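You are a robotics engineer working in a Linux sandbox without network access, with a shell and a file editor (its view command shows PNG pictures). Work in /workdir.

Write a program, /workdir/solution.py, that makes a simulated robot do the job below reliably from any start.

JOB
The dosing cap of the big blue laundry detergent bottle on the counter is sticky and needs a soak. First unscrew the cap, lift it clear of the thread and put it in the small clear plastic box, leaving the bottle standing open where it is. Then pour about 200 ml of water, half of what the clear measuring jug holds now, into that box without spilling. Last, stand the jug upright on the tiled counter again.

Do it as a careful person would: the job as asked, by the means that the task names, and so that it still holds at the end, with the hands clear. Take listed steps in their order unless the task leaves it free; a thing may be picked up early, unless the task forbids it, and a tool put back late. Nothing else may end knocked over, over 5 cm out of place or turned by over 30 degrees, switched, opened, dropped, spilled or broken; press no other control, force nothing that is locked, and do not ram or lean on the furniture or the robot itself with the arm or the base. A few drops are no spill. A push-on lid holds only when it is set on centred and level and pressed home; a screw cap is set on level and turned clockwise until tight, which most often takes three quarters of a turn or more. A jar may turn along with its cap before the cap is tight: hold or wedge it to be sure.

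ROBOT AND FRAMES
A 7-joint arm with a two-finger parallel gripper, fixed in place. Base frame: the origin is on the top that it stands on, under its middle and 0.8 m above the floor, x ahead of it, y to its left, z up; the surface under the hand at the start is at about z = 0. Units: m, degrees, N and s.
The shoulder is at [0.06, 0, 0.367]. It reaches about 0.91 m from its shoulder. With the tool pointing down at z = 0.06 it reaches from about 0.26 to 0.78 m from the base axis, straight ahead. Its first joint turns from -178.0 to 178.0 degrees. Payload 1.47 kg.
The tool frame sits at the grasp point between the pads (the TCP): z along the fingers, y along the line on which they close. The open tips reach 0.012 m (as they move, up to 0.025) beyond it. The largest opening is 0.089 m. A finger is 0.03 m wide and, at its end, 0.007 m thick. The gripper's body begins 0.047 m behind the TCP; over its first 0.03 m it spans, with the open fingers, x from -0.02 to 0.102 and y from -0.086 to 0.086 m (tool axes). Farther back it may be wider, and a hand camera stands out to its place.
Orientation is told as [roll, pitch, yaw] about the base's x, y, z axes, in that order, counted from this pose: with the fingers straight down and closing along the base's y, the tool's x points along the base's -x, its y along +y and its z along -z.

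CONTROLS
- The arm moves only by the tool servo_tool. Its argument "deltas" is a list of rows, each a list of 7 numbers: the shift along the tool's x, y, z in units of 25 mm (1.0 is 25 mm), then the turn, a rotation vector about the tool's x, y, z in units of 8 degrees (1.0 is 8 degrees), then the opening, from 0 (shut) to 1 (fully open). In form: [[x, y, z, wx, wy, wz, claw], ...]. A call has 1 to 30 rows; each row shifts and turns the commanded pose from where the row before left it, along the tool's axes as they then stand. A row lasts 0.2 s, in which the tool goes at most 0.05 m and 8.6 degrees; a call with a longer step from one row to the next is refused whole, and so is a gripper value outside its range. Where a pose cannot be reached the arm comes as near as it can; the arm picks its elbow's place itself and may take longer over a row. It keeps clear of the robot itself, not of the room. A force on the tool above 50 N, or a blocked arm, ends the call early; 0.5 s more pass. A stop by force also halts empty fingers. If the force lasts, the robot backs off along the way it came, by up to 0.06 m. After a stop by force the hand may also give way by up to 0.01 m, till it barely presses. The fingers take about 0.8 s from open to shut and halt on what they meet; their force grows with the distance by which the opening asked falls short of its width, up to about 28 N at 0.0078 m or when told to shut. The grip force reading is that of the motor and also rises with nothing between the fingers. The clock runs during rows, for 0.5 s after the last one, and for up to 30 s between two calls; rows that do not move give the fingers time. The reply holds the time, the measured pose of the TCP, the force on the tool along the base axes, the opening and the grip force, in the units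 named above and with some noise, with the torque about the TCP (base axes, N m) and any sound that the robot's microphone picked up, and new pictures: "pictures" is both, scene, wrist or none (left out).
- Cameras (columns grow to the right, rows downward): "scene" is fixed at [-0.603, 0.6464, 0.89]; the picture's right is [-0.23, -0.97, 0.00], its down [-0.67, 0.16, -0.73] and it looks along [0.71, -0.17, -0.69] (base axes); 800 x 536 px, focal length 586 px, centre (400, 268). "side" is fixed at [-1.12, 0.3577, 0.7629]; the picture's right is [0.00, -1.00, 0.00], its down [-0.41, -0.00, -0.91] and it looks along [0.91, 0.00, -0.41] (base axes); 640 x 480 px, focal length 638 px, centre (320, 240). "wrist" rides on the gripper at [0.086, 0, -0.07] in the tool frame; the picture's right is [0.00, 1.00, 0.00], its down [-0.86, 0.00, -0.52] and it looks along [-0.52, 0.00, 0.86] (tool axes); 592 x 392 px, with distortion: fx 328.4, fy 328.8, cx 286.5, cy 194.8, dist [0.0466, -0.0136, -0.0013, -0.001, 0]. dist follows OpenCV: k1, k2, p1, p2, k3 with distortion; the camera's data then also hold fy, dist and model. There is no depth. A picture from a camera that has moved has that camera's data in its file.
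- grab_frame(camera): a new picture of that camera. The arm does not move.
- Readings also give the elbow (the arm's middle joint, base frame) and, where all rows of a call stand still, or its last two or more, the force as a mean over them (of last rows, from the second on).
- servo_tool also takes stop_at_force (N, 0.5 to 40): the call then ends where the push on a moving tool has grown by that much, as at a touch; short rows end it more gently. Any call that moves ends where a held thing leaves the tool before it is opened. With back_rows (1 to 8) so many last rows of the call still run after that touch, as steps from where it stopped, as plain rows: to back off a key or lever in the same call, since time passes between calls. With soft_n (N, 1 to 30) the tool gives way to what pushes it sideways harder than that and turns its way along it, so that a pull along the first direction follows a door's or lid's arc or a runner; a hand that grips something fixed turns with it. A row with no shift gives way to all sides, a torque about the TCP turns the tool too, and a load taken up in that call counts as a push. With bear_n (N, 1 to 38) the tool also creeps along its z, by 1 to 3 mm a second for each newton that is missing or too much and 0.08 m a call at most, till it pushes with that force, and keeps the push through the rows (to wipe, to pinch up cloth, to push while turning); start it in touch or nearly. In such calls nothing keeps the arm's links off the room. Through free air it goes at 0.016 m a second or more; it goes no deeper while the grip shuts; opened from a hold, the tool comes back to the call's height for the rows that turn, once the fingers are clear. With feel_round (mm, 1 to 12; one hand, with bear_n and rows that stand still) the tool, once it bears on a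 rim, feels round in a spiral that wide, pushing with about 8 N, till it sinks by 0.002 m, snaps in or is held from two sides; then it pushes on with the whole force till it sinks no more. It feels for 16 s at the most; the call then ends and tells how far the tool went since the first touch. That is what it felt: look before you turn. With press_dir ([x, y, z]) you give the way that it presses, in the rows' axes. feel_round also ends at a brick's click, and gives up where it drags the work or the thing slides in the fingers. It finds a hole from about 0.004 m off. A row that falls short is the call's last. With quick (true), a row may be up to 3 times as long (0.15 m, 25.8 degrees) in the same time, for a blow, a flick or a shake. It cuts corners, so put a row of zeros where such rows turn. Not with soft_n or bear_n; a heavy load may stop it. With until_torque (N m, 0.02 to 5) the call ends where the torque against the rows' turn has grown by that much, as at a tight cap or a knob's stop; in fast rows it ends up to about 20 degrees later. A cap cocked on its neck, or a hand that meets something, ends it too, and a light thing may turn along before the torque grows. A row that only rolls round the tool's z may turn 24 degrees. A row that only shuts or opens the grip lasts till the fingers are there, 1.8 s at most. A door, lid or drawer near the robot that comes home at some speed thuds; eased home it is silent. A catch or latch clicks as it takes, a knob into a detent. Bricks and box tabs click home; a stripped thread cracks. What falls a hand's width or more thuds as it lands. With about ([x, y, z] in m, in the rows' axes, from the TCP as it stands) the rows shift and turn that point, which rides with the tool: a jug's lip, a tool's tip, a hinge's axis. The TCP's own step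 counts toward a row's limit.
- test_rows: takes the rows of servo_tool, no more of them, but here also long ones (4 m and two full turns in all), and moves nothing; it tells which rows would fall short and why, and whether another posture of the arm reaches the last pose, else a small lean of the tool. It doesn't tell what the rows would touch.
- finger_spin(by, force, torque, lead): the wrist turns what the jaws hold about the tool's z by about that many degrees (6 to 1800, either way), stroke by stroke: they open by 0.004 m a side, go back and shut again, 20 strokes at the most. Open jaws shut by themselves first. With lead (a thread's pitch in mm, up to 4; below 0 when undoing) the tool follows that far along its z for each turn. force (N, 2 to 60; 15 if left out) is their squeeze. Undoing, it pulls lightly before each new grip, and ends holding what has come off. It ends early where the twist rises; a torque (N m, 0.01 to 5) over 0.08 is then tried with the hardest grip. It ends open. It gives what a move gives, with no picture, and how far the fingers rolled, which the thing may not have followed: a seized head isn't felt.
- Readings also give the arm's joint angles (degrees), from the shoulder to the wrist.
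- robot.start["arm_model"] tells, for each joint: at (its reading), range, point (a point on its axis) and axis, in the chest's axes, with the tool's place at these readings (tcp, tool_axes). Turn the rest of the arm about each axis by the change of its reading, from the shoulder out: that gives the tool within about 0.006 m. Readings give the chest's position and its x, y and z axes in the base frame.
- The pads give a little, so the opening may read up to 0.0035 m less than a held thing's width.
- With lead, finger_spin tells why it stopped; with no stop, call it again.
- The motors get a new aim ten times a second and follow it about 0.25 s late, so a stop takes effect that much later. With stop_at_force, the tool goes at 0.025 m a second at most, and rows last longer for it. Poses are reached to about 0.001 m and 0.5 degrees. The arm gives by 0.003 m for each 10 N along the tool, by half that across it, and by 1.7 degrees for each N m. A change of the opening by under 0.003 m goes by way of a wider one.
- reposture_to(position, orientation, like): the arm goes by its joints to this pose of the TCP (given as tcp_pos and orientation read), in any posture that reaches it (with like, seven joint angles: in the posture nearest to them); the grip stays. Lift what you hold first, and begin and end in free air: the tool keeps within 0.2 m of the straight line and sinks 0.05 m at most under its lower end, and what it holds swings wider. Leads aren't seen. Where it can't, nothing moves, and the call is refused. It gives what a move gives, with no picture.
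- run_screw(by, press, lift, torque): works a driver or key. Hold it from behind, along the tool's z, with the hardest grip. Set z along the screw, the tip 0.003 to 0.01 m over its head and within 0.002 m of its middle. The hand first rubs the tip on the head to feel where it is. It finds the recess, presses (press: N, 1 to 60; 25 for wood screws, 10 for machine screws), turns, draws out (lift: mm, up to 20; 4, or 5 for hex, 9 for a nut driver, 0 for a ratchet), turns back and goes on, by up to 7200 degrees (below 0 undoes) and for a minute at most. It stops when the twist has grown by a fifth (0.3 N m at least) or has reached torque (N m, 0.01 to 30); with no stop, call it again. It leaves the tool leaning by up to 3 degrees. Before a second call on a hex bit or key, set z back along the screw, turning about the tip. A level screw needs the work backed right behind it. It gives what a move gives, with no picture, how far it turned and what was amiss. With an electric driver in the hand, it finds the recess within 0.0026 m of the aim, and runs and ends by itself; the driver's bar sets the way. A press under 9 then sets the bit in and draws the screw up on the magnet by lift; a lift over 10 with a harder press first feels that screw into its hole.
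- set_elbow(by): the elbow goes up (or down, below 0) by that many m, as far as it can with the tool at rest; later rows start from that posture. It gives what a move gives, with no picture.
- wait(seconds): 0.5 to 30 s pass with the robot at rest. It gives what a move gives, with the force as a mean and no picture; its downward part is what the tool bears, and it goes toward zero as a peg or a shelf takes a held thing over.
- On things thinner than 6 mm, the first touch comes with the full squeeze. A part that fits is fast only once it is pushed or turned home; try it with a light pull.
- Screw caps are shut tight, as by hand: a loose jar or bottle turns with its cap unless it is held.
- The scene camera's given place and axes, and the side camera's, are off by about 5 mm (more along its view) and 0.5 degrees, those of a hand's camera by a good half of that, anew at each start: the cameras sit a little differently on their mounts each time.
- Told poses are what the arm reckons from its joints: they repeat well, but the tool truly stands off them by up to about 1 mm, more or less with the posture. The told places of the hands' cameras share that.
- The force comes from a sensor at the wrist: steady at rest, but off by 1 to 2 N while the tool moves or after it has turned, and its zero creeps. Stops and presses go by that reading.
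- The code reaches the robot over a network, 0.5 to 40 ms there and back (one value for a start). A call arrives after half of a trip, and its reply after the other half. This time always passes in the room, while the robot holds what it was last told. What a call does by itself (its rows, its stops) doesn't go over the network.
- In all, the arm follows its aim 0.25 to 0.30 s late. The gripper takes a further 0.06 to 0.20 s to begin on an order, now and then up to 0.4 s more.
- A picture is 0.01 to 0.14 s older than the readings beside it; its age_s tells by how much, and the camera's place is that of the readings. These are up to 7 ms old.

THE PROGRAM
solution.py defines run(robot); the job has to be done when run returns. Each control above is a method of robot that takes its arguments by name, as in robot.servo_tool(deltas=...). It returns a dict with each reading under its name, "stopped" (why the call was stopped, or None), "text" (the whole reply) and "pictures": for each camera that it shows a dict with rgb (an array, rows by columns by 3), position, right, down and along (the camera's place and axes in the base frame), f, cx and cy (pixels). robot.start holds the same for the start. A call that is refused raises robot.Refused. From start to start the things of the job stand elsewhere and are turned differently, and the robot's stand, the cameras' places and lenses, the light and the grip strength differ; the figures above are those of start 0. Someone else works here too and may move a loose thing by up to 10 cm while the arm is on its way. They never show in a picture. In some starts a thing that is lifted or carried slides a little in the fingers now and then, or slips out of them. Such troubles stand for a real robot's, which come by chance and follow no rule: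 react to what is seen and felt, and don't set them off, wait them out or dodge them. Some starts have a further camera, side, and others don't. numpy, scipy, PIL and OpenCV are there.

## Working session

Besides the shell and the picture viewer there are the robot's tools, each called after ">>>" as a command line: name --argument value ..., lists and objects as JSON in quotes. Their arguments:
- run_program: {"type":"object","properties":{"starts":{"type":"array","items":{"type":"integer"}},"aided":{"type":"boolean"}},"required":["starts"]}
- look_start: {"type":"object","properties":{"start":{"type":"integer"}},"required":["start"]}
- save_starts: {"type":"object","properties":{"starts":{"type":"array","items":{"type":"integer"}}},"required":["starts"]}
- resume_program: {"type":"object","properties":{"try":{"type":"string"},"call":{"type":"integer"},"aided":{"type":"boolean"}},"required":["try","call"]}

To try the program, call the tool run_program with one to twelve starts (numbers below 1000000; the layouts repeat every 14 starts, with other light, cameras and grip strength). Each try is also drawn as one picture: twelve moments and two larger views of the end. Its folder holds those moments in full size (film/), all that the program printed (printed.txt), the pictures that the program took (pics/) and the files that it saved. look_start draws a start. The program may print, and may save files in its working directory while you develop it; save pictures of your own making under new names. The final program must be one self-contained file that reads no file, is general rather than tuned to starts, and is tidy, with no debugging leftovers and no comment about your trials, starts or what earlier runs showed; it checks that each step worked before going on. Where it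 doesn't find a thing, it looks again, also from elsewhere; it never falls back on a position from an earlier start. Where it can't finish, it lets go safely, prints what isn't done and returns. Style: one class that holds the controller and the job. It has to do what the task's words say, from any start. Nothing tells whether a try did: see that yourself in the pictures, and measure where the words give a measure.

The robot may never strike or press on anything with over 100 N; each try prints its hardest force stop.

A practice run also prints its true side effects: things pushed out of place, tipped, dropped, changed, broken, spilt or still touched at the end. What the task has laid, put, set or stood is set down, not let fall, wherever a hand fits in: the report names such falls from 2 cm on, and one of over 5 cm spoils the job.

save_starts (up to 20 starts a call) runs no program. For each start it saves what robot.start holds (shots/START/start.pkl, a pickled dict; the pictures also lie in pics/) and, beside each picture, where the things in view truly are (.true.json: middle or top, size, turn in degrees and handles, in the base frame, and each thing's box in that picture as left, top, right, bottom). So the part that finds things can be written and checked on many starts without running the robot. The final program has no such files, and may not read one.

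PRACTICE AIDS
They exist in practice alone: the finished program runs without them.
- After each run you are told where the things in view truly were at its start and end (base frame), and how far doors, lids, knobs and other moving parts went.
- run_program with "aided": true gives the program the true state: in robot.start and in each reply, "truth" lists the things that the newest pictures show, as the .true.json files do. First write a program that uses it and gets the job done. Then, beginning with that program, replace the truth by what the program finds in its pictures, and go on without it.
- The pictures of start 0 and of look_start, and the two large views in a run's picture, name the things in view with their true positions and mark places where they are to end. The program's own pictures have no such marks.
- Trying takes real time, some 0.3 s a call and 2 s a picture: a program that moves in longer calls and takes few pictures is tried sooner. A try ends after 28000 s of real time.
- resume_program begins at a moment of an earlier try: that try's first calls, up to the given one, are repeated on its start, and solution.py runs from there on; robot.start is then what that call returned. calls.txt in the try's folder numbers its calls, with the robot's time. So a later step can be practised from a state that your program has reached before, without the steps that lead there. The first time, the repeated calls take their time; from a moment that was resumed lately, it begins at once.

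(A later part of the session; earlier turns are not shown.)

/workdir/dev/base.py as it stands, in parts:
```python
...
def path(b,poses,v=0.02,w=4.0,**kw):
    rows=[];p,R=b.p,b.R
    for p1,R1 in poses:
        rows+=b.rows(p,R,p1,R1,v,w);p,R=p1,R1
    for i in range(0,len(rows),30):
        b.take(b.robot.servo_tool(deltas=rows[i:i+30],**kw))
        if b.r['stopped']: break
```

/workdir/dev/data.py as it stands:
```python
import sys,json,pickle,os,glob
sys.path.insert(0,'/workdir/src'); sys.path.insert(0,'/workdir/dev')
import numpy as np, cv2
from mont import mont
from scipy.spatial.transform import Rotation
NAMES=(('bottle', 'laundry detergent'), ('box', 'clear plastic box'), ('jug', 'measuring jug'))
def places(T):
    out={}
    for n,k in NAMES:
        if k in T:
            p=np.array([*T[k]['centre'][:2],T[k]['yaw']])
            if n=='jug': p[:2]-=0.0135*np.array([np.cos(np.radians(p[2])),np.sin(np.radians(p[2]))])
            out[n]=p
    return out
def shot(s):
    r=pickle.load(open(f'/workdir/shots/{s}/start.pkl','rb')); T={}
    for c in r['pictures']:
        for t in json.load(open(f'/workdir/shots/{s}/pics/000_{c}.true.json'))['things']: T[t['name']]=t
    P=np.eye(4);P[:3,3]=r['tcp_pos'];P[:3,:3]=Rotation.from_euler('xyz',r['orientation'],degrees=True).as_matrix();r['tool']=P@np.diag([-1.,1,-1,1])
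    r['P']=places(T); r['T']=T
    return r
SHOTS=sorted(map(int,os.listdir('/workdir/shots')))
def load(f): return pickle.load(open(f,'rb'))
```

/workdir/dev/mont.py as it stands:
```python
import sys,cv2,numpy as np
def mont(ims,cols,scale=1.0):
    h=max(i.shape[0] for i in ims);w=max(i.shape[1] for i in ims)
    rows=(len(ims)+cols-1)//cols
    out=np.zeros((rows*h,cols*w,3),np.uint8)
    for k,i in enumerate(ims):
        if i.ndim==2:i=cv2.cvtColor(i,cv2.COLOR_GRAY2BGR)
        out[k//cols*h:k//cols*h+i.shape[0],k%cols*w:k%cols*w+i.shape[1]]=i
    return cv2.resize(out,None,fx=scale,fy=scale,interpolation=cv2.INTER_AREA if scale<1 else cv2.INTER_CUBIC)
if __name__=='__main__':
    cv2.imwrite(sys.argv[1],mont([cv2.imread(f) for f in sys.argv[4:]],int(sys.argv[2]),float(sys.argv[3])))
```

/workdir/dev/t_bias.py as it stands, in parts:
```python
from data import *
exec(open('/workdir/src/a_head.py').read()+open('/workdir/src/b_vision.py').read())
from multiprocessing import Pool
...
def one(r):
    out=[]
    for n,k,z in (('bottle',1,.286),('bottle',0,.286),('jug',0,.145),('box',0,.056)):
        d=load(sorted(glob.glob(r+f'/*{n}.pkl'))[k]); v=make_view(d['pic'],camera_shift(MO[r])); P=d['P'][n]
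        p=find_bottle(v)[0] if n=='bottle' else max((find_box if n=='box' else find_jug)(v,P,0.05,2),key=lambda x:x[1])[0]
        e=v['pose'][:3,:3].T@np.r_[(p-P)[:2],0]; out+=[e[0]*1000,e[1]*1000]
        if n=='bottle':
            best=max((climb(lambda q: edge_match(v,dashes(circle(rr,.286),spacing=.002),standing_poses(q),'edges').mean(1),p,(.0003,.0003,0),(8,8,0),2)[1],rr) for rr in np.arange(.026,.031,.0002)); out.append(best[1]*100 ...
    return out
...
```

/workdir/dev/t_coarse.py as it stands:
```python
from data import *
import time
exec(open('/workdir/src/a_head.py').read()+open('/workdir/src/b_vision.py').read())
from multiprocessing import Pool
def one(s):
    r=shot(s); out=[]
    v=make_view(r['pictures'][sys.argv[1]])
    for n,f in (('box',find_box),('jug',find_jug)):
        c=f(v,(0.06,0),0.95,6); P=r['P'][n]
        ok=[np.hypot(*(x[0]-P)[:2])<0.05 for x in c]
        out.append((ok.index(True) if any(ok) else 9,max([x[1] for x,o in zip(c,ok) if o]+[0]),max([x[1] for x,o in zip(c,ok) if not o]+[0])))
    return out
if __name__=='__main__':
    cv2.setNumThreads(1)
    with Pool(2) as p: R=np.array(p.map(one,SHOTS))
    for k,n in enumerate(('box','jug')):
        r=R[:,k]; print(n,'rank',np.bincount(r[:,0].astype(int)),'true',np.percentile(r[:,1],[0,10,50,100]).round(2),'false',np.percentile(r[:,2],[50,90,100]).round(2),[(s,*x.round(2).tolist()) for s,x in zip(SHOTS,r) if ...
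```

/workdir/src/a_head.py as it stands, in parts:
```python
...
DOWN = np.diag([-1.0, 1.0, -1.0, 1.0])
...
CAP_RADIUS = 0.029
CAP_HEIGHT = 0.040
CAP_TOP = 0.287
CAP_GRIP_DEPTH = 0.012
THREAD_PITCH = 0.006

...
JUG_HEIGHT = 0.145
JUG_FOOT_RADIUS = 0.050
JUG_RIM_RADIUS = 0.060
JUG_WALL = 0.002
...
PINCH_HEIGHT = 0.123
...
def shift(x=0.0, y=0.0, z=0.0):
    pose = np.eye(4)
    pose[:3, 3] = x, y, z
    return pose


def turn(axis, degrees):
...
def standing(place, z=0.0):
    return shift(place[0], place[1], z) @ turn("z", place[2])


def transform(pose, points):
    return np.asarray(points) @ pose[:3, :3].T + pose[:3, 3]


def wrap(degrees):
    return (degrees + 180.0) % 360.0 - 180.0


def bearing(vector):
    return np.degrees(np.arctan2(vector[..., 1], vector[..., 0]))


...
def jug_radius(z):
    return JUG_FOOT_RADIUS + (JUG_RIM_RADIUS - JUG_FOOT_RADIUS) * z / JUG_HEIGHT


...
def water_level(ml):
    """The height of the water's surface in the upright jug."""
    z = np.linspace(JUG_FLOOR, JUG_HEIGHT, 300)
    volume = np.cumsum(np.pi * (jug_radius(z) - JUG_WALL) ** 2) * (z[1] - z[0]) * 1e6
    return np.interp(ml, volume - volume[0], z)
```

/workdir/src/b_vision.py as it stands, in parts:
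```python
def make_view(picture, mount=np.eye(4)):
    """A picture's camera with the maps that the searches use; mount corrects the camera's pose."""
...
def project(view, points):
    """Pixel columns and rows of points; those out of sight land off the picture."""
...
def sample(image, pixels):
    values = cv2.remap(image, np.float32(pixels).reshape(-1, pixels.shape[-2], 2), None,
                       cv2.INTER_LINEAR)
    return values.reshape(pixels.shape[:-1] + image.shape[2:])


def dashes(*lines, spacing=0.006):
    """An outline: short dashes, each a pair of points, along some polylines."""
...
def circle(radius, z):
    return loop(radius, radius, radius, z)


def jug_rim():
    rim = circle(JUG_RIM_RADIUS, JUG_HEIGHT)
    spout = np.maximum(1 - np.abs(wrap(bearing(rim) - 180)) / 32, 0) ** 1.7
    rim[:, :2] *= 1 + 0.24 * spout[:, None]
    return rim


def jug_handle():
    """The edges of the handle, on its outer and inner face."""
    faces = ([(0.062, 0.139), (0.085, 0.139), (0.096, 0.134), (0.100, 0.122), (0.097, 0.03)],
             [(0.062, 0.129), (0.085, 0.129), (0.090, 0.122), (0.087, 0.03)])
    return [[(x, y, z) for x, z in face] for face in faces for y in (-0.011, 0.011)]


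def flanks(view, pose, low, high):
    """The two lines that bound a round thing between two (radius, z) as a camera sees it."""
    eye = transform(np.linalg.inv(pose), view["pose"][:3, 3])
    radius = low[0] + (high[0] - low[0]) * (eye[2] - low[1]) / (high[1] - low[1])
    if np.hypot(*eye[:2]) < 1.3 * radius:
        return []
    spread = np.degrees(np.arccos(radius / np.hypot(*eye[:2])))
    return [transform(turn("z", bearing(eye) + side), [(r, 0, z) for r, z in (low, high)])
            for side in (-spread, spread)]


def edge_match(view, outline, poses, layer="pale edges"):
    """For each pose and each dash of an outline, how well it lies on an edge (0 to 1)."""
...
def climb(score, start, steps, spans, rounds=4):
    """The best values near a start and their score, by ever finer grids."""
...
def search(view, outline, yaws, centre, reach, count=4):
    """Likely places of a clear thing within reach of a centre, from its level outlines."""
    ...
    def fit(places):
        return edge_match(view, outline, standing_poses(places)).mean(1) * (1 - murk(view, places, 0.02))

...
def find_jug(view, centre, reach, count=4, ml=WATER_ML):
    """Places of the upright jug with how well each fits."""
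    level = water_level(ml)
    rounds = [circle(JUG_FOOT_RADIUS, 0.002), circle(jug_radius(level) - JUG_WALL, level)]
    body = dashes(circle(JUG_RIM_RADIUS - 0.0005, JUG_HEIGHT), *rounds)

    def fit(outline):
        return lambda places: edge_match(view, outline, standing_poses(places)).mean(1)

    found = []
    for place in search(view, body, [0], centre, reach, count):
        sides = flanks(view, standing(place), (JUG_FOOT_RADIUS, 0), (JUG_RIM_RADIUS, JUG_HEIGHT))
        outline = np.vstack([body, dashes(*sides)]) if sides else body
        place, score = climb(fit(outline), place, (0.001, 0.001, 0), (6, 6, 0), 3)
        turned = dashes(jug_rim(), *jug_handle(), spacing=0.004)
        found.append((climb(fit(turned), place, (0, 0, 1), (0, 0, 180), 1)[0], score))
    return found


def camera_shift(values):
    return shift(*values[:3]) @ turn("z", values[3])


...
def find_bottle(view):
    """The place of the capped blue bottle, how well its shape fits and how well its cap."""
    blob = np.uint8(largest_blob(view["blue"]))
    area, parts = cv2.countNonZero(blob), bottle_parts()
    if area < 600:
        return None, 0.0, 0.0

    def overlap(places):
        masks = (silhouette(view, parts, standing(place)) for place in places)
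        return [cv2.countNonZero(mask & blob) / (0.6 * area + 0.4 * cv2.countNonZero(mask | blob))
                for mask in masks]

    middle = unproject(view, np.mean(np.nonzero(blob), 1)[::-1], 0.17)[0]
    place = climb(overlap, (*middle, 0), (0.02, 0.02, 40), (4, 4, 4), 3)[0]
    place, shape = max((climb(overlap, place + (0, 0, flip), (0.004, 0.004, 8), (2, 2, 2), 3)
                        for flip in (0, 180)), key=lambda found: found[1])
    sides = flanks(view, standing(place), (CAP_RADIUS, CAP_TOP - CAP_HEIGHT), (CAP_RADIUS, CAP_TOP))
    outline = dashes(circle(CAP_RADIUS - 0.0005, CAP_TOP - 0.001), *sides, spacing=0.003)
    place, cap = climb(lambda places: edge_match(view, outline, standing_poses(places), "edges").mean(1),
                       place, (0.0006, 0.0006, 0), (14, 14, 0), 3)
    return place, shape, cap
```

View /tmp/m.png

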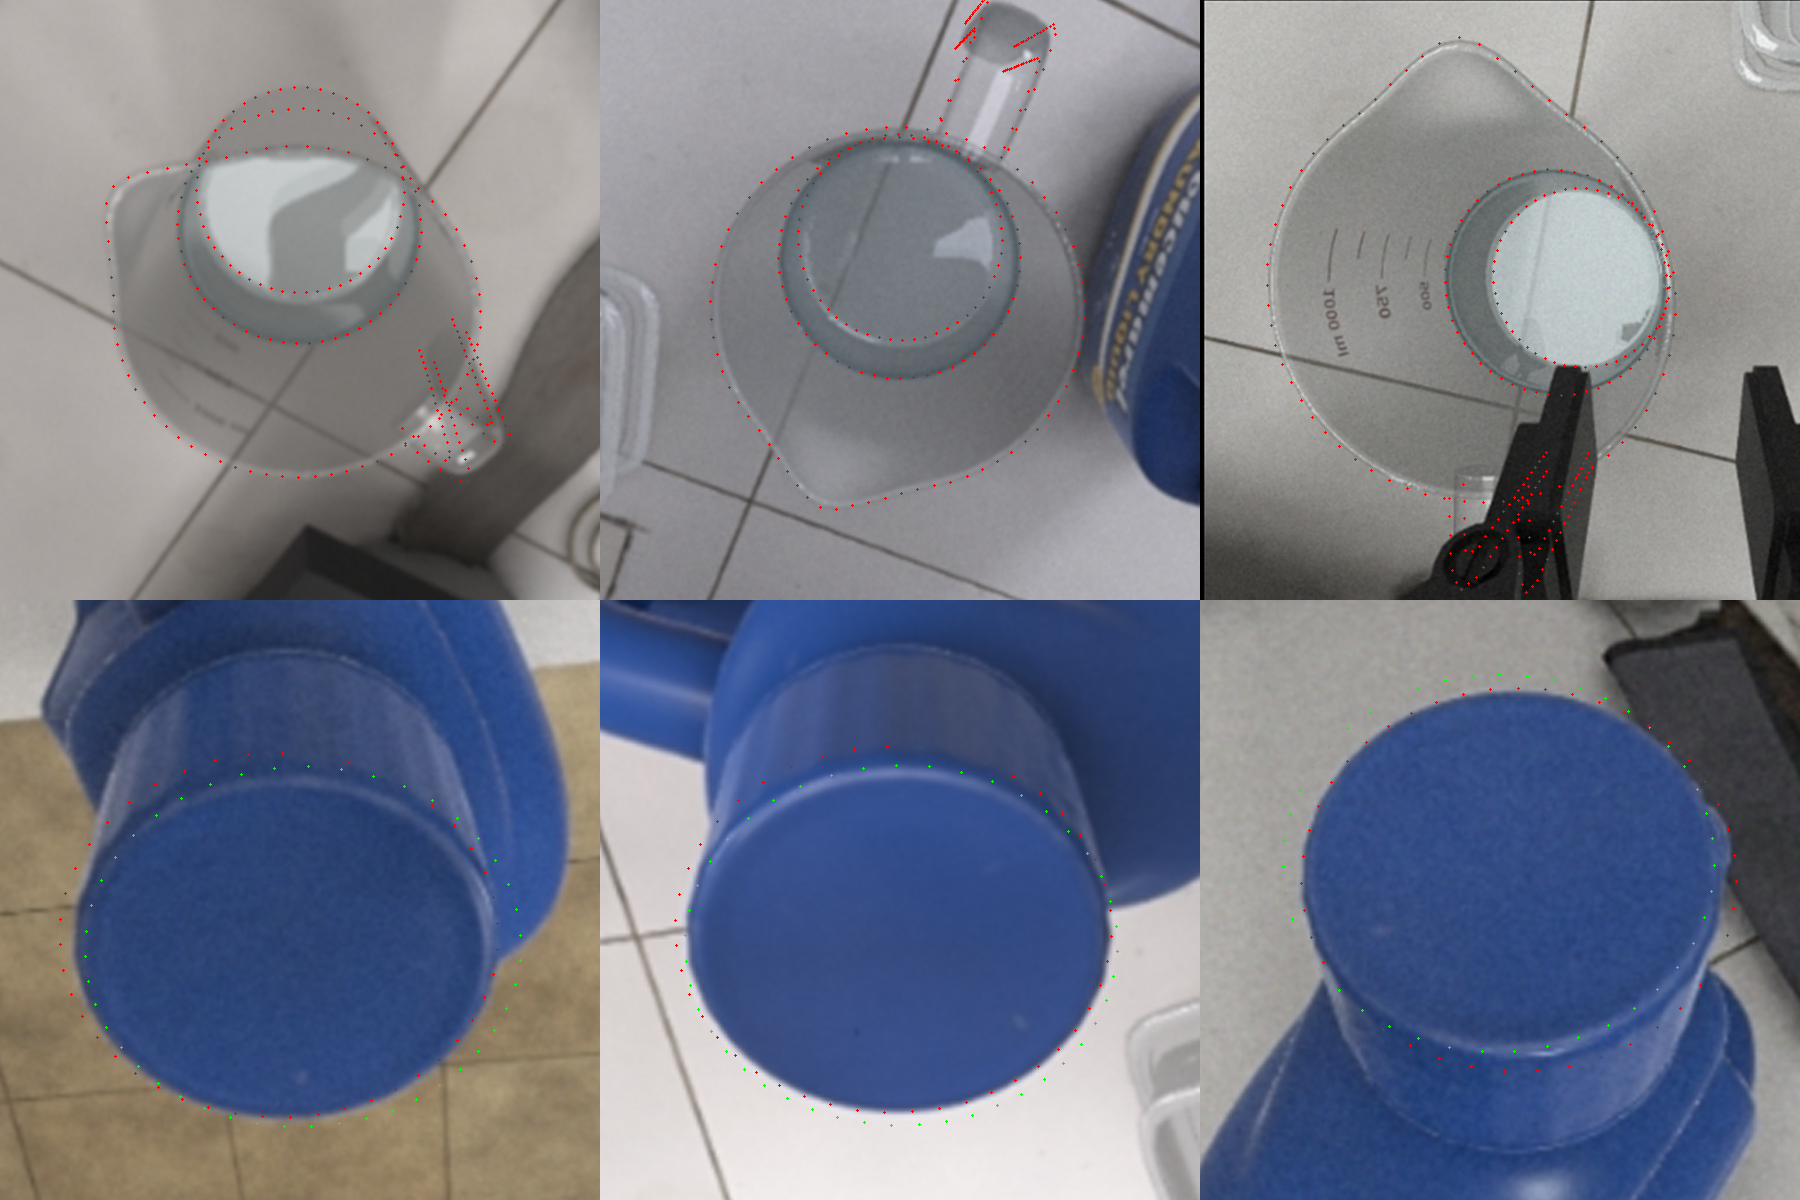

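```bash
cd /workdir && python - <<'E'
s=open('src/b_vision.py').read()
a=s.index('def jug_rim'); b=s.index('def flanks')
s=s[:a]+'''def jug_rim():
    """The outer and the inner edge of the jug's rim with its spout."""
    ring = circle(1.0, 0.0)
    spout = 0.014 * np.maximum(1 - np.abs(wrap(bearing(ring) - 180)) / 32, 0) ** 1.7
    return dashes(*[ring * (radius + spout[:, None]) + (0, 0, JUG_HEIGHT - 0.0005)
                    for radius in (JUG_RIM_RADIUS - 0.0002, JUG_RIM_RADIUS - JUG_WALL - 0.0003)],
                  spacing=0.003)


def jug_handle():
    top = [(0.062, 0.135), (0.083, 0.135), (0.092, 0.131), (0.096, 0.122)]
    return np.vstack([
        dashes(*[[(x, y, z) for x, z in top] for y in (-0.0108, 0.0108)],
               [(0.099, -0.008, 0.127), (0.099, 0.008, 0.127)], spacing=0.003),
        dashes(*[[(x, y, 0.122), (x - 0.003, y, 0.03)] for x in (0.091, 0.099) for y in (-0.01, 0.01)],
               spacing=0.012)])


'''+s[b:]
s=s.replace('''        turned = dashes(jug_rim(), *jug_handle(), spacing=0.004)
        found.append((climb(fit(turned), place, (0, 0, 1), (0, 0, 180), 1)[0], score))
''','''        turned = np.vstack([jug_rim(), jug_handle()])
        found.append((climb(fit(turned), place, (0.0007, 0.0007, 1.5), (1, 1, 120), 2)[0], score))
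''')
s=s.replace('''(CAP_RADIUS, CAP_TOP - CAP_HEIGHT), (CAP_RADIUS, CAP_TOP))
    outline = dashes(circle(CAP_RADIUS - 0.0005, CAP_TOP - 0.001), *sides, spacing=0.003)''','''(CAP_RADIUS, CAP_TOP - CAP_HEIGHT), CAP_EDGE)
    outline = dashes(circle(*CAP_EDGE), *sides, spacing=0.003)''')
open('src/b_vision.py','w').write(s)
s=open('src/a_head.py').read().replace("CAP_TOP = 0.287\n","CAP_TOP = 0.287\nCAP_EDGE = (0.0273, 0.285)\n"); open('src/a_head.py','w').write(s)
E
cd dev; sed -i 's/out+=\[e\[0\]\*1000,e\[1\]\*1000\]/out+=[e[0]*1000,e[1]*1000]/' t_bias.py; OMP_NUM_THREADS=1 python t_fine.py bottle jug; OMP_NUM_THREADS=1 python t_coarse.py scene
```

```text
012_start0 [-0.  1.  1.] | bottle [1,1,0 0.95 0.36] [0,2,0 0.95 0.32] | jug [-0,0,2 0.33 0.10] [0,-1,-1 0.35 0.11] [-0,1,2 0.37 0.08]
012_start1 [-1.  1. -1.] | bottle [-0,1,1 0.94 0.48] [0,1,1 0.93 0.41] | jug [-3,-0,0 0.33 0.12] [-3,-1,1 0.34 0.12] [-3,-1,-1 0.37 0.07]
012_start11 [ 3.  1. -2.] | bottle [-1,-1,4 0.91 0.55] [0,0,4 0.97 0.45] | jug [0,1,0 0.35 0.12] [-0,0,0 0.34 0.12] [1,-1,0 0.35 0.08]
012_start12 [ 2. -2.  0.] | bottle [-2,1,1 0.96 0.42] [0,2,3 0.92 0.46] | jug [-2,0,-0 0.37 0.09] [-1,-0,0 0.34 0.10] [0,1,-0 0.33 0.13]
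012_start13 [-1.  2. -1.] | bottle [0,-1,-1 0.97 0.44] [1,-1,-3 0.92 0.51] | jug [-1,-0,0 0.52 0.10] [-0,-0,0 0.51 0.10] [-1,-1,-1 0.38 0.11]
012_start2 [ 2. -1. -2.] | bottle [1,-1,0 0.93 0.53] [1,-2,-2 0.97 0.43] | jug [-2,-2,0 0.30 0.11] [-1,-2,0 0.33 0.11] [-2,0,-2 0.35 0.12]
012_start3 [ 0. -1.  1.] | bottle [-1,1,-1 0.92 0.43] [-1,-1,1 0.97 0.36] | jug [0,2,1 0.48 0.11] [0,2,0 0.50 0.10] [-1,3,2 0.37 0.10]
012_start4 [-3.  2. -0.] | bottle [0,-0,4 0.92 0.51] [1,1,2 0.96 0.43] | jug [0,1,2 0.31 0.12] [1,1,2 0.31 0.14] [-1,0,1 0.29 0.09]
012_start5 [ 2.  1. -2.] | bottle [-1,-3,-3 0.97 0.37] [-2,0,-1 0.91 0.40] | jug [0,-1,-1 0.42 0.10] [0,-0,0 0.41 0.10] [0,-1,-2 0.36 0.09]
012_start6 [1. 3. 1.] | bottle [2,1,2 0.93 0.41] [0,-1,-4 0.97 0.49] | jug [-2,-1,-0 0.50 0.11]
012_start7 [-4. -1.  4.] | bottle [-1,-1,2 0.96 0.50] [0,-0,-2 0.92 0.44] | jug [-0,1,-0 0.34 0.10] [0,0,-0 0.35 0.10] [-1,-2,3 0.33 0.08]
012_start8 [ 4. -0.  2.] | bottle [1,0,-1 0.92 0.45] [-1,1,5 0.98 0.42] | jug [1,2,-1 0.48 0.12] [1,2,0 0.51 0.11] [1,3,-0 0.39 0.09]
009_start9 [-3.  3. -1.] | bottle [1,0,-1 0.92 0.44] [1,-1,5 0.97 0.49] | jug [0,2,0 0.52 0.10] [-0,2,0 0.51 0.10] [-1,0,1 0.35 0.09]
010_start10 [-1.  1.  2.] | bottle [-2,-1,-1 0.95 0.38] [1,2,1 0.96 0.34] | jug [-1,1,-1 0.27 0.13] [-1,1,-1 0.27 0.12] [-1,-2,0 0.36 0.06]
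010_start16 [ 0.  2. -5.] | bottle [0,-2,0 0.93 0.63] [0,-0,0 0.96 0.49] | jug [-2,-2,1 0.36 0.12] [-2,-2,0 0.34 0.16] [-1,-1,-0 0.32 0.12]
box rank [60] true [0.3  0.36 0.43 0.56] false [0.28 0.33 0.38] []
jug rank [56  2  0  0  0  0  0  0  0  2] true [0.   0.24 0.34 0.43] false [0.2  0.23 0.24] [(18, 1.0, 0.19, 0.21), (110, 9.0, 0.0, 0.16), (126, 0.0, 0.21, 0.21), (138, 9.0, 0.0, 0.15)]
```

```bash
cd /workdir && cat >> src/b_vision.py <<'E'


def slid(values):
    """A small move between the pads, in tool axes."""
    x, z, swivel, y, pry = values
    return shift(x, y, z) @ turn("y", swivel) @ turn("x", pry)


def find_held_jug(view, tool, pinch):
    """The tool's pose in the frame of the jug that it holds, and how well that fits."""
    outline = np.vstack([jug_rim(), dashes(circle(JUG_FOOT_RADIUS, 0.002), spacing=0.003)])
    held = np.linalg.inv(pinch)

    def fit(moves):
        return edge_match(view, outline, tool @ np.array([slid(m) for m in moves]) @ held).mean(1)

    rough = climb(fit, (0, 0.006, 0, 0, 0), (0.0008, 0.0015, 1.2, 0, 0), (10, 7, 8, 0, 0), 1)[0]
    move, score = climb(fit, rough, (0.0006, 0.001, 0.8, 0.0006, 0.6), (2, 2, 2, 2, 2), 3)
    return pinch @ np.linalg.inv(slid(move)), score, move


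def find_water(view, jug):
    """The ml in the upright jug, from the edge of the water's surface, and how clear that is."""
    amounts, scores = np.arange(90, 460, 3), []
    for ml in amounts:
        level = water_level(ml)
        pose = shift(*transform(jug, (0, 0, level)))
        outline = dashes(circle(jug_radius(level) - JUG_WALL, 0), spacing=0.003)
        scores.append(edge_match(view, outline, pose[None]).mean())
    return amounts[np.argmax(scores)], max(scores)
E
cat > dev/t_held.py <<'E'
from data import *
import re,time
exec(open('/workdir/src/a_head.py').read()+open('/workdir/src/b_vision.py').read())
from multiprocessing import Pool
MO=load('mounts.pkl')
def pinch(around, facing, lean):
    taper = np.degrees(np.arctan2(JUG_RIM_RADIUS - JUG_FOOT_RADIUS, JUG_HEIGHT))
    return (turn("z", around) @ shift(jug_radius(PINCH_HEIGHT) - 0.002, 0, PINCH_HEIGHT) @ turn("y", taper) @ turn("z", 90 * facing) @ turn("y", lean) @ DOWN)
def one(r):
    m=re.search(r'plans \[\(\S+ \S+ (\(.*?\))',open(r+'/log.txt').read()) if os.path.exists(r+'/log.txt') else None
    if not m: return '',[]
    pn=pinch(*eval(m[1])); out=r[8:]+m[1]; ims=[]
    for f in sorted(glob.glob(r+'/*jug.pkl'))[2:]:
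        d=load(f); v=make_view(d['pic'],camera_shift(MO[r])); T=d['T'].get('measuring jug')
        if d['held']=='jug':
            t=time.time(); p,sc,mv=find_held_jug(v,d['tool'],pn); J=d['tool']@np.linalg.inv(p); tilt=np.degrees(np.arccos(J[2,2]))
            out+=f'\n   {(mv*[1e3,1e3,1,1e3,1]).round(1)} {sc:.2f} tilt {tilt:.1f}/{T["tilt"]} err {(1000*(transform(J,(.0135,0,.0725))-T["centre"])).round()} {time.time()-t:.1f}s'
        elif d['opening']>.08:
            J=standing(max(find_jug(v,d['P']['jug'],.05,2,200),key=lambda x:x[1])[0]); tilt=0; out+='\n   end'
        else: continue
        o=[jug_rim(),dashes(circle(.05,.002))]
        if tilt<10: ml,s=find_water(v,J); out+=f' water {ml} {s:.2f}'; o.append(dashes(circle(jug_radius(water_level(ml))-.002,water_level(ml))))
        im=d['pic']['rgb'][:,:,::-1].copy()
        for x in project(v,transform(J,np.vstack(o)[:,0])): cv2.circle(im,tuple(np.int32(np.round(x))),0,(0,0,255),-1)
        ims.append(im)
    return out+' weighed '+re.findall(r'poured (\S+)',open(r+'/log.txt').read()+' poured x')[-2:][0],ims
if __name__=='__main__':
    cv2.setNumThreads(1); np.set_printoptions(suppress=True,precision=1,linewidth=200)
    with Pool(2) as p: R=p.map(one,list(MO))
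    print(*[r[0] for r in R if r[0]],sep='\n')
    cv2.imwrite('/tmp/m.png',mont([R[k][1][j] for k in (0,1,7) for j in (1,3,4)],3))
E
cd dev; OMP_NUM_THREADS=1 python t_held.py
```

```text
012_start0(90, -1, 25)
   [ 8.8 -1.7 -2.4  0.7  0.7] 0.18 tilt 2.5/1 err [-0.  3.  6.] 3.0s water 357 0.33
   [ 8.7 -5.2 -2.   0.9  1.3] 0.17 tilt 2.1/0 err [ 0.  0. 10.] 2.6s water 309 0.25
   [-2.4 11.5  0.2  1.3  0.3] 0.14 tilt 49.8/50 err [-9. -0. -8.] 2.9s
   [ 4.1  3.  -0.4  1.2  0.3] 0.17 tilt 64.5/64 err [-0. -1. -2.] 3.4s
   [ 6.2 -0.3 -2.  -1.2  0.2] 0.17 tilt 1.7/1 err [1. 2. 4.] 3.1s water 171 0.22
   end water 222 0.57 weighed 1.79
012_start1(-90, 1, 25)
   [ 4.6  4.2 -1.6  0.4 -2.1] 0.19 tilt 2.4/1 err [-3.  1.  1.] 3.3s water 384 0.31
   [ 7.1  0.3 -0.4 -0.3 -1.2] 0.17 tilt 1.3/2 err [-1. -1.  7.] 2.7s water 357 0.41
   [ 3.2  5.8  1.8 -0.6 -0.9] 0.18 tilt 47.9/48 err [-1. -1. -2.] 6.5s
   [ 3.   5.8  2.  -1.  -1. ] 0.18 tilt 61.6/62 err [-1. -1. -3.] 6.0s
   [ 3.5  7.   3.6  0.3 -1.5] 0.19 tilt 3.9/5 err [-2. -1.  6.] 4.3s water 222 0.28
   end water 276 0.46 weighed 1.55
012_start11(105, -1, 25)
   [ 2.7 11.  -2.2 -0.6 -1.4] 0.16 tilt 2.5/1 err [  3.   2. -10.] 3.6s water 150 0.26
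   [ 8.4  0.  -3.   1.2  0.6] 0.19 tilt 3.1/1 err [2. 1. 4.] 2.8s water 357 0.30
   [ 1.1 12.  -1.4 -0.4 -1. ] 0.14 tilt 51.2/50 err [ -8.   2. -10.] 3.4s
   [ 5.6  2.5 -1.   1.2  0. ] 0.14 tilt 65.0/64 err [ 0.  0. -4.] 4.1s
   [ 2.1  7.2 -2.4 -0.9  0. ] 0.21 tilt 2.8/1 err [-0.  3. -6.] 3.8s water 204 0.31
   end water 225 0.34 weighed 1.87
012_start12(70, -1, 12)
   [ 3.8 -5.3 -2.6  0.2  1.4] 0.13 tilt 3.3/1 err [ 0. -1.  8.] 3.2s water 333 0.21
   [-4.9  9.5  0.8  0.2 -0.6] 0.14 tilt 0.7/1 err [ -0.  -2. -12.] 2.7s water 186 0.17
   [-5.  10.3  0.8 -0.3 -0.6] 0.12 tilt 49.4/49 err [ 6. -9. -7.] 4.5s
   [-1.5  6.8  0.2 -1.5 -0.6] 0.13 tilt 64.0/63 err [ 4. -6. -4.] 4.5s
   [-5.4 10.5  1.2 -0.2 -0.6] 0.14 tilt 1.3/1 err [  0.  -3. -12.] 3.5s water 294 0.26
   end water 207 0.53 weighed 1.8
012_start13(-70, -1, 0)
   [-2.   0.2 -3.6  0.   1. ] 0.15 tilt 3.8/1 err [-5.  3.  1.] 3.8s water 330 0.23 weighed x
012_start2(90, -1, 25)
   [ 3.   8.2 -1.4  0.4 -0.3] 0.13 tilt 1.3/1 err [-3. -0. -7.] 5.3s water 153 0.29
   [ 7.  -2.  -0.6  0.   1.2] 0.15 tilt 1.3/2 err [1. 0. 8.] 4.3s water 300 0.22
   [-4.1 15.8  1.4 -0.4 -0.7] 0.14 tilt 48.6/48 err [-10.   1. -10.] 4.0s
   [2.7 4.5 1.4 2.1 0.6] 0.17 tilt 62.7/62 err [ 1. -1. -2.] 3.1s
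   [ 8.7 -3.5  3.6  0.6 -0.6] 0.15 tilt 3.2/6 err [ 4. -2. 10.] 3.2s water 213 0.18
   end water 258 0.47 weighed 1.43
012_start3(90, -1, 25)
   [4.5 2.5 0.2 1.5 0.7] 0.15 tilt 0.7/1 err [ 0.  3. -0.] 3.2s water 414 0.35
   [4.3 3.3 0.4 1.5 0.4] 0.15 tilt 0.9/1 err [-2.  3. -1.] 5.7s water 120 0.34
   [ 6.   3.5 -0.4  1.2  0.4] 0.14 tilt 50.3/50 err [-1.  2. -4.] 3.8s
   [5.4 2.  0.2 1.8 0.7] 0.18 tilt 63.9/64 err [-1.  2. -3.] 3.8s
   [ 8.5  1.  -1.4  0.8  1.4] 0.19 tilt 2.3/1 err [-3.  3.  3.] 3.6s water 186 0.26
   end water 222 0.61 weighed 1.93
012_start4(-90, 1, 0)
   [-6.6  4.8 -3.2  2.  -1.5] 0.14 tilt 3.6/1 err [ 0. -9. -2.] 3.0s water 345 0.19
   [-3.3  0.8 -3.4  1.2 -1.9] 0.15 tilt 4.1/0 err [ 2. -6.  3.] 4.3s water 327 0.18
   [-4.7 11.8  5.2  1.2  0.9] 0.13 tilt 44.5/46 err [ 0. -7. -5.] 4.1s
   [-0.2  3.5  3.6 -0.9  0. ] 0.15 tilt 60.4/60 err [ 0.  1. -1.] 3.3s
   [-1.3  6.2  3.8  0.4  0.6] 0.14 tilt 3.8/4 err [ 1.  1. -2.] 3.9s water 309 0.23
   end water 273 0.37 weighed 1.11
012_start5(90, -1, 0)
   [-6.8 10.8  2.2 -1.3 -1.6] 0.13 tilt 2.9/1 err [  1.   4. -11.] 5.1s water 459 0.21
   [ 2.4 -0.3 -3.6 -0.2  1.2] 0.14 tilt 4.0/0 err [-3. -2. 10.] 3.7s water 321 0.30
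   [-0.1 11.   0.4  0.3 -0.3] 0.15 tilt 49.5/50 err [-1. -1. -0.] 2.9s
   [-1.8 12.5  1.2  0.6 -0.2] 0.13 tilt 63.0/64 err [-0. -2.  1.] 3.8s
   [-3.3 11.8 -1.2 -1.   0.9] 0.15 tilt 1.7/1 err [-1. -5.  0.] 3.9s water 183 0.30
   end water 228 0.43 weighed 1.16
012_start7(70, -1, 25)
   [ 7.5 -6.8 -1.2 -2.   0.9] 0.19 tilt 1.3/1 err [-2. -2. 10.] 3.7s water 312 0.31
   [ 5.9 -1.3 -1.8  0.6  1.3] 0.20 tilt 2.1/1 err [-1.  1.  4.] 3.1s water 342 0.29
   [ 2.8  4.2 -0.6  0.   0.3] 0.14 tilt 50.5/50 err [-1. -1. -3.] 4.0s
   [-7.  15.8 -0.8  0.4  1.2] 0.13 tilt 63.7/63 err [  1. -16.  -6.] 3.7s
   [ 4.2 -0.5 -0.8  1.3  0.4] 0.21 tilt 0.9/1 err [0. 1. 2.] 4.2s water 222 0.36
   end water 195 0.28 weighed 1.75
012_start8(70, -1, 25)
   [-3.4 14.   1.2  0.   0. ] 0.13 tilt 1.4/1 err [ -2.   3. -16.] 3.5s water 138 0.25
   [-0.2 12.8 -0.8  1.8 -0.4] 0.13 tilt 0.9/1 err [ -2.   2. -13.] 5.7s water 186 0.31
   [ 1.5 11.2 -0.6  0.  -0.9] 0.13 tilt 51.0/50 err [  6.  -1. -10.] 5.4s
   [-1.  16.8  0.  -0.2  0.2] 0.11 tilt 64.0/64 err [ 12.  -4. -11.] 4.2s
   [ 7.   0.5 -1.   1.3  0.9] 0.16 tilt 1.4/1 err [-3.  2.  2.] 4.3s water 186 0.19
   end water 222 0.62 weighed 2.0
010_start10(70, -1, 25)
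   [-4.7 12.2  0.6 -0.4  0.8] 0.14 tilt 1.3/1 err [ -1.  -2. -13.] 3.4s water 186 0.31
   [-1.9 12.   0.6  0.   0.7] 0.13 tilt 0.8/0 err [  3.  -1. -12.] 3.1s water 171 0.26
   [3.3 3.5 0.2 0.4 0.9] 0.15 tilt 49.5/50 err [ 1.  1. -3.] 3.1s
   [-2.1 12.5  0.6 -0.6  0.8] 0.13 tilt 62.8/63 err [-5.  9. -7.] 2.6s
   [ 5.4 -0.5 -0.6  0.2  1.5] 0.19 tilt 1.1/0 err [ 2. -0.  4.] 3.5s water 186 0.32
   end water 219 0.20 weighed 1.81
010_start16(90, -1, 25)
   [ 7.8 -3.3 -2.   0.3  1.6] 0.19 tilt 2.1/0 err [-2. -2.  8.] 4.0s water 321 0.32
   [ 9.5 -3.5 -2.  -0.3  1.4] 0.20 tilt 2.4/1 err [3. 1. 9.] 4.7s water 321 0.33
   [ 2.   5.5 -0.2  1.   0.8] 0.17 tilt 50.2/50 err [-1.  0. -5.] 3.6s
   [3.5 4.  0.  0.9 1. ] 0.20 tilt 63.9/64 err [-1. -0. -3.] 4.2s
   [ 7.7 -2.  -1.   0.7  0.4] 0.19 tilt 1.2/1 err [ 3. -1.  6.] 3.7s water 174 0.45
   end water 216 0.56 weighed 1.74
```

View /tmp/m.png

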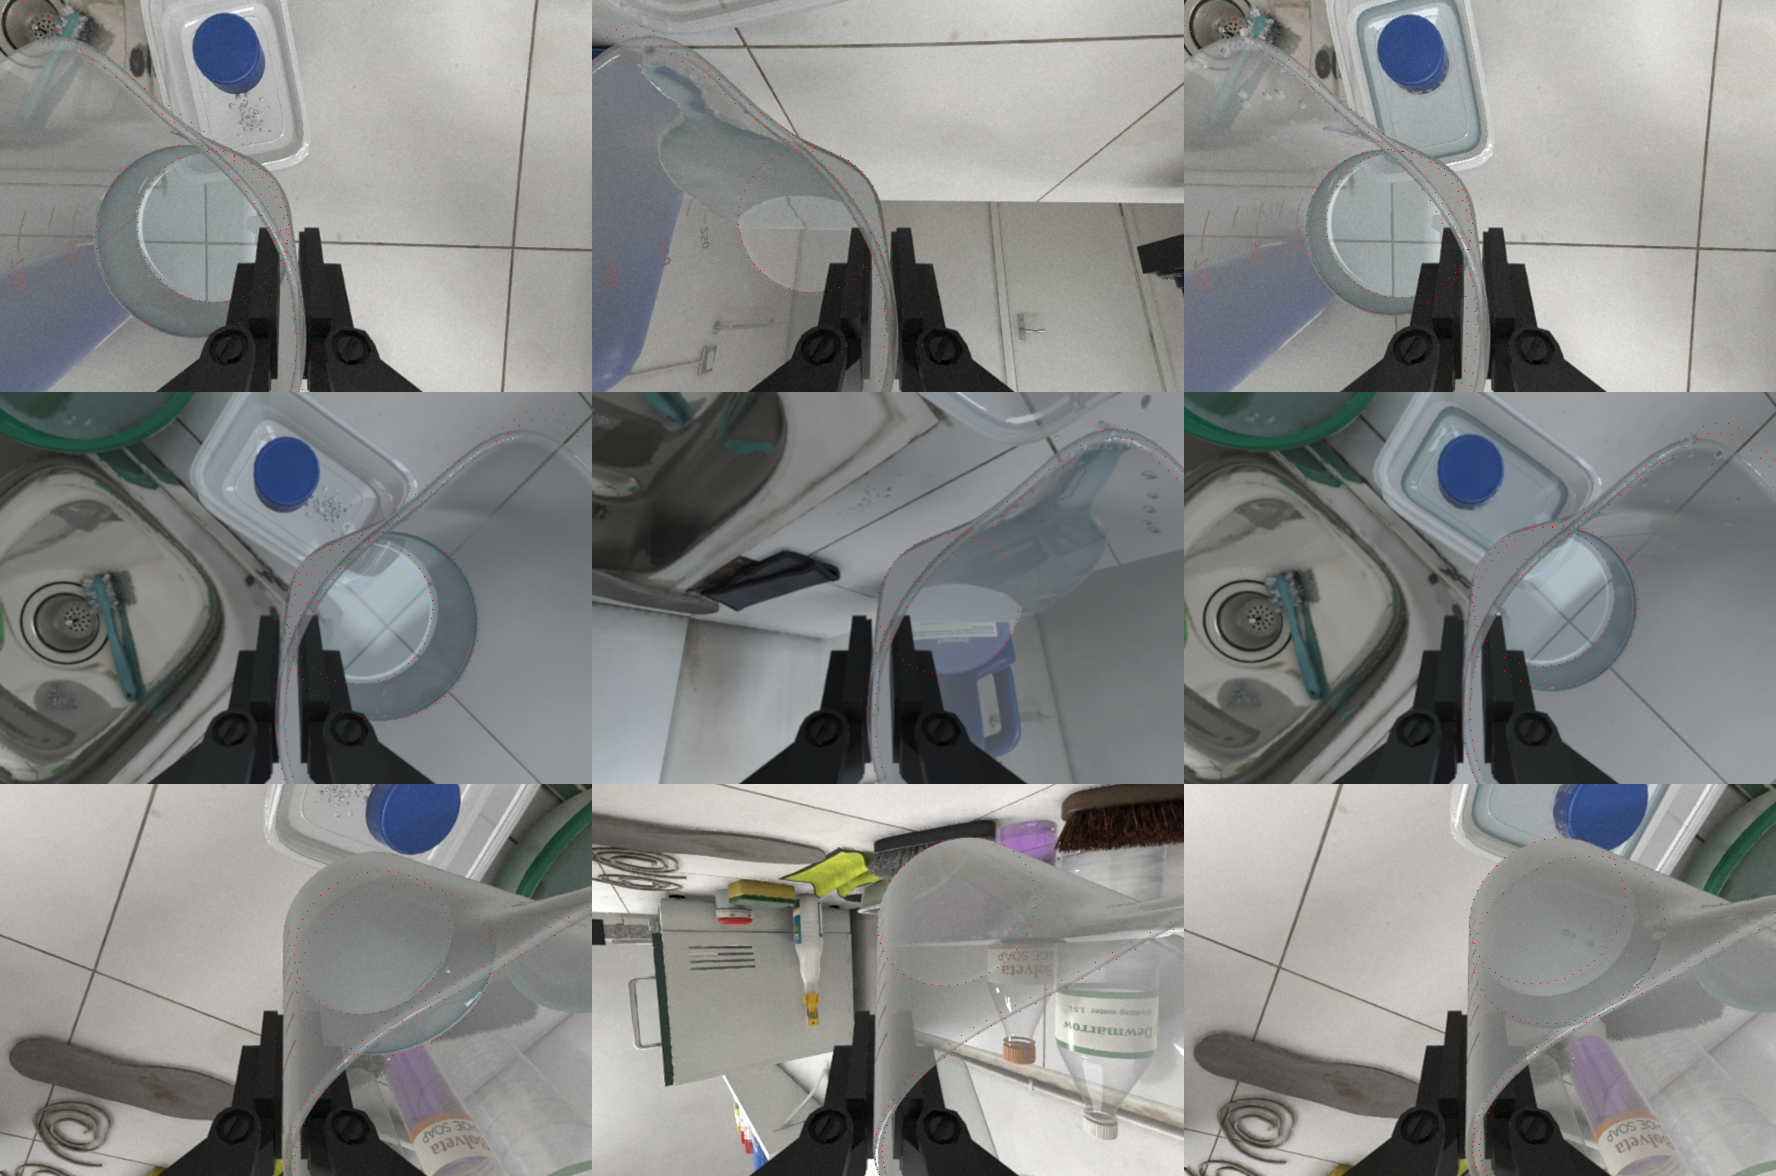

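```bash
cd /workdir/dev && cat > t_rim.py <<'E'
from data import *
exec(open('/workdir/src/a_head.py').read()+open('/workdir/src/b_vision.py').read())
MO=load('mounts.pkl'); ims=[]
th=np.radians(np.arange(90,270,.2)); rs=np.arange(.078,.052,-.0001)
rr=np.arange(0.042,0.056,0.0002); jz=np.arange(0.065,-0.012,-0.0005); J=0;n=0
for r in MO:
    d=load(sorted(glob.glob(r+'/*jug.pkl'))[:3][-1]); v=make_view(d['pic'],camera_shift(MO[r]))
    if d['opening']>.05: continue
    p=max(find_jug(v,d['P']['jug'],.05,1),key=lambda x:x[1])[0]; p[2]=d['P']['jug'][2]
    rim=jug_rim(); rim=rim[rim[:,0,0]>-.04]
    q,s=climb(lambda Q: edge_match(v,rim,np.array([standing((x,y,p[2]),z) for x,y,z in Q])).mean(1),(*p[:2],0),(.0005,.0005,.001),(5,5,6),3)
    print(r[8:],(1000*(q-[*p[:2],0])).round(1),round(s,2),end='; ')
    T=standing((*q[:2],p[2]),q[2])
    ims.append(sample(np.linalg.norm(v['edges'],axis=2),project(v,transform(T,np.dstack([rs[:,None]*np.cos(th),rs[:,None]*np.sin(th),.1445+0*rs[:,None]*th])))))
    J=J+np.array([edge_match(v,dashes(circle(x,0)),np.array([standing(p,z) for z in jz])).mean(1) for x in rr]).T; n+=1
im=cv2.cvtColor(np.uint8(np.clip(np.mean(ims,0)*400,0,255)),cv2.COLOR_GRAY2BGR); im[::20,::25]=(0,0,255); im[80::100,::3]=(0,255,0); im[::3,450]=(0,255,0)
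for x in jug_rim()[:,0]:
    a=bearing(x)%360
    if 90<a<270: cv2.circle(im,(int((a-90)/.2),int((.078-np.hypot(*x[:2]))/.0001)),2,(255,0,0),-1)
b=cv2.resize(cv2.applyColorMap(np.uint8(np.clip(J.T/n*500,0,255)),cv2.COLORMAP_TURBO),None,fx=5,fy=5,interpolation=0); b[2::25,::4]=255; b[::4,2::50]=255
cv2.imwrite('/tmp/m.png',mont([im,b],1))
E
python t_rim.py
```

```text
012_start0 [ 0.9  0.1 -0.2] 0.33; 012_start1 [ 0.1 -0.1  0.5] 0.42; 012_start11 [-0.6  0.1 -0.8] 0.42; 012_start12 [-0.2  0.3  0.5] 0.36; 012_start13 [0. 0. 0.] 0.41; 012_start2 [ 1.1 -1.7 -2.3] 0.34; 012_start3 [0.2 0.1 0.5] 0.48; 012_start4 [ 0.4 -0.5 -0.5] 0.29; 012_start5 [ 0.  -0.8  0.8] 0.32; 012_start7 [-0.1  0.1  0.2] 0.36; 012_start8 [ 0.1 -0.1  0. ] 0.39; 009_start9 [-0.1 -0.2 -0.5] 0.44; 010_start10 [ 0.5 -0.5 -0.8] 0.36; 010_start16 [-0.1 -0.6 -1. ] 0.34; 
```

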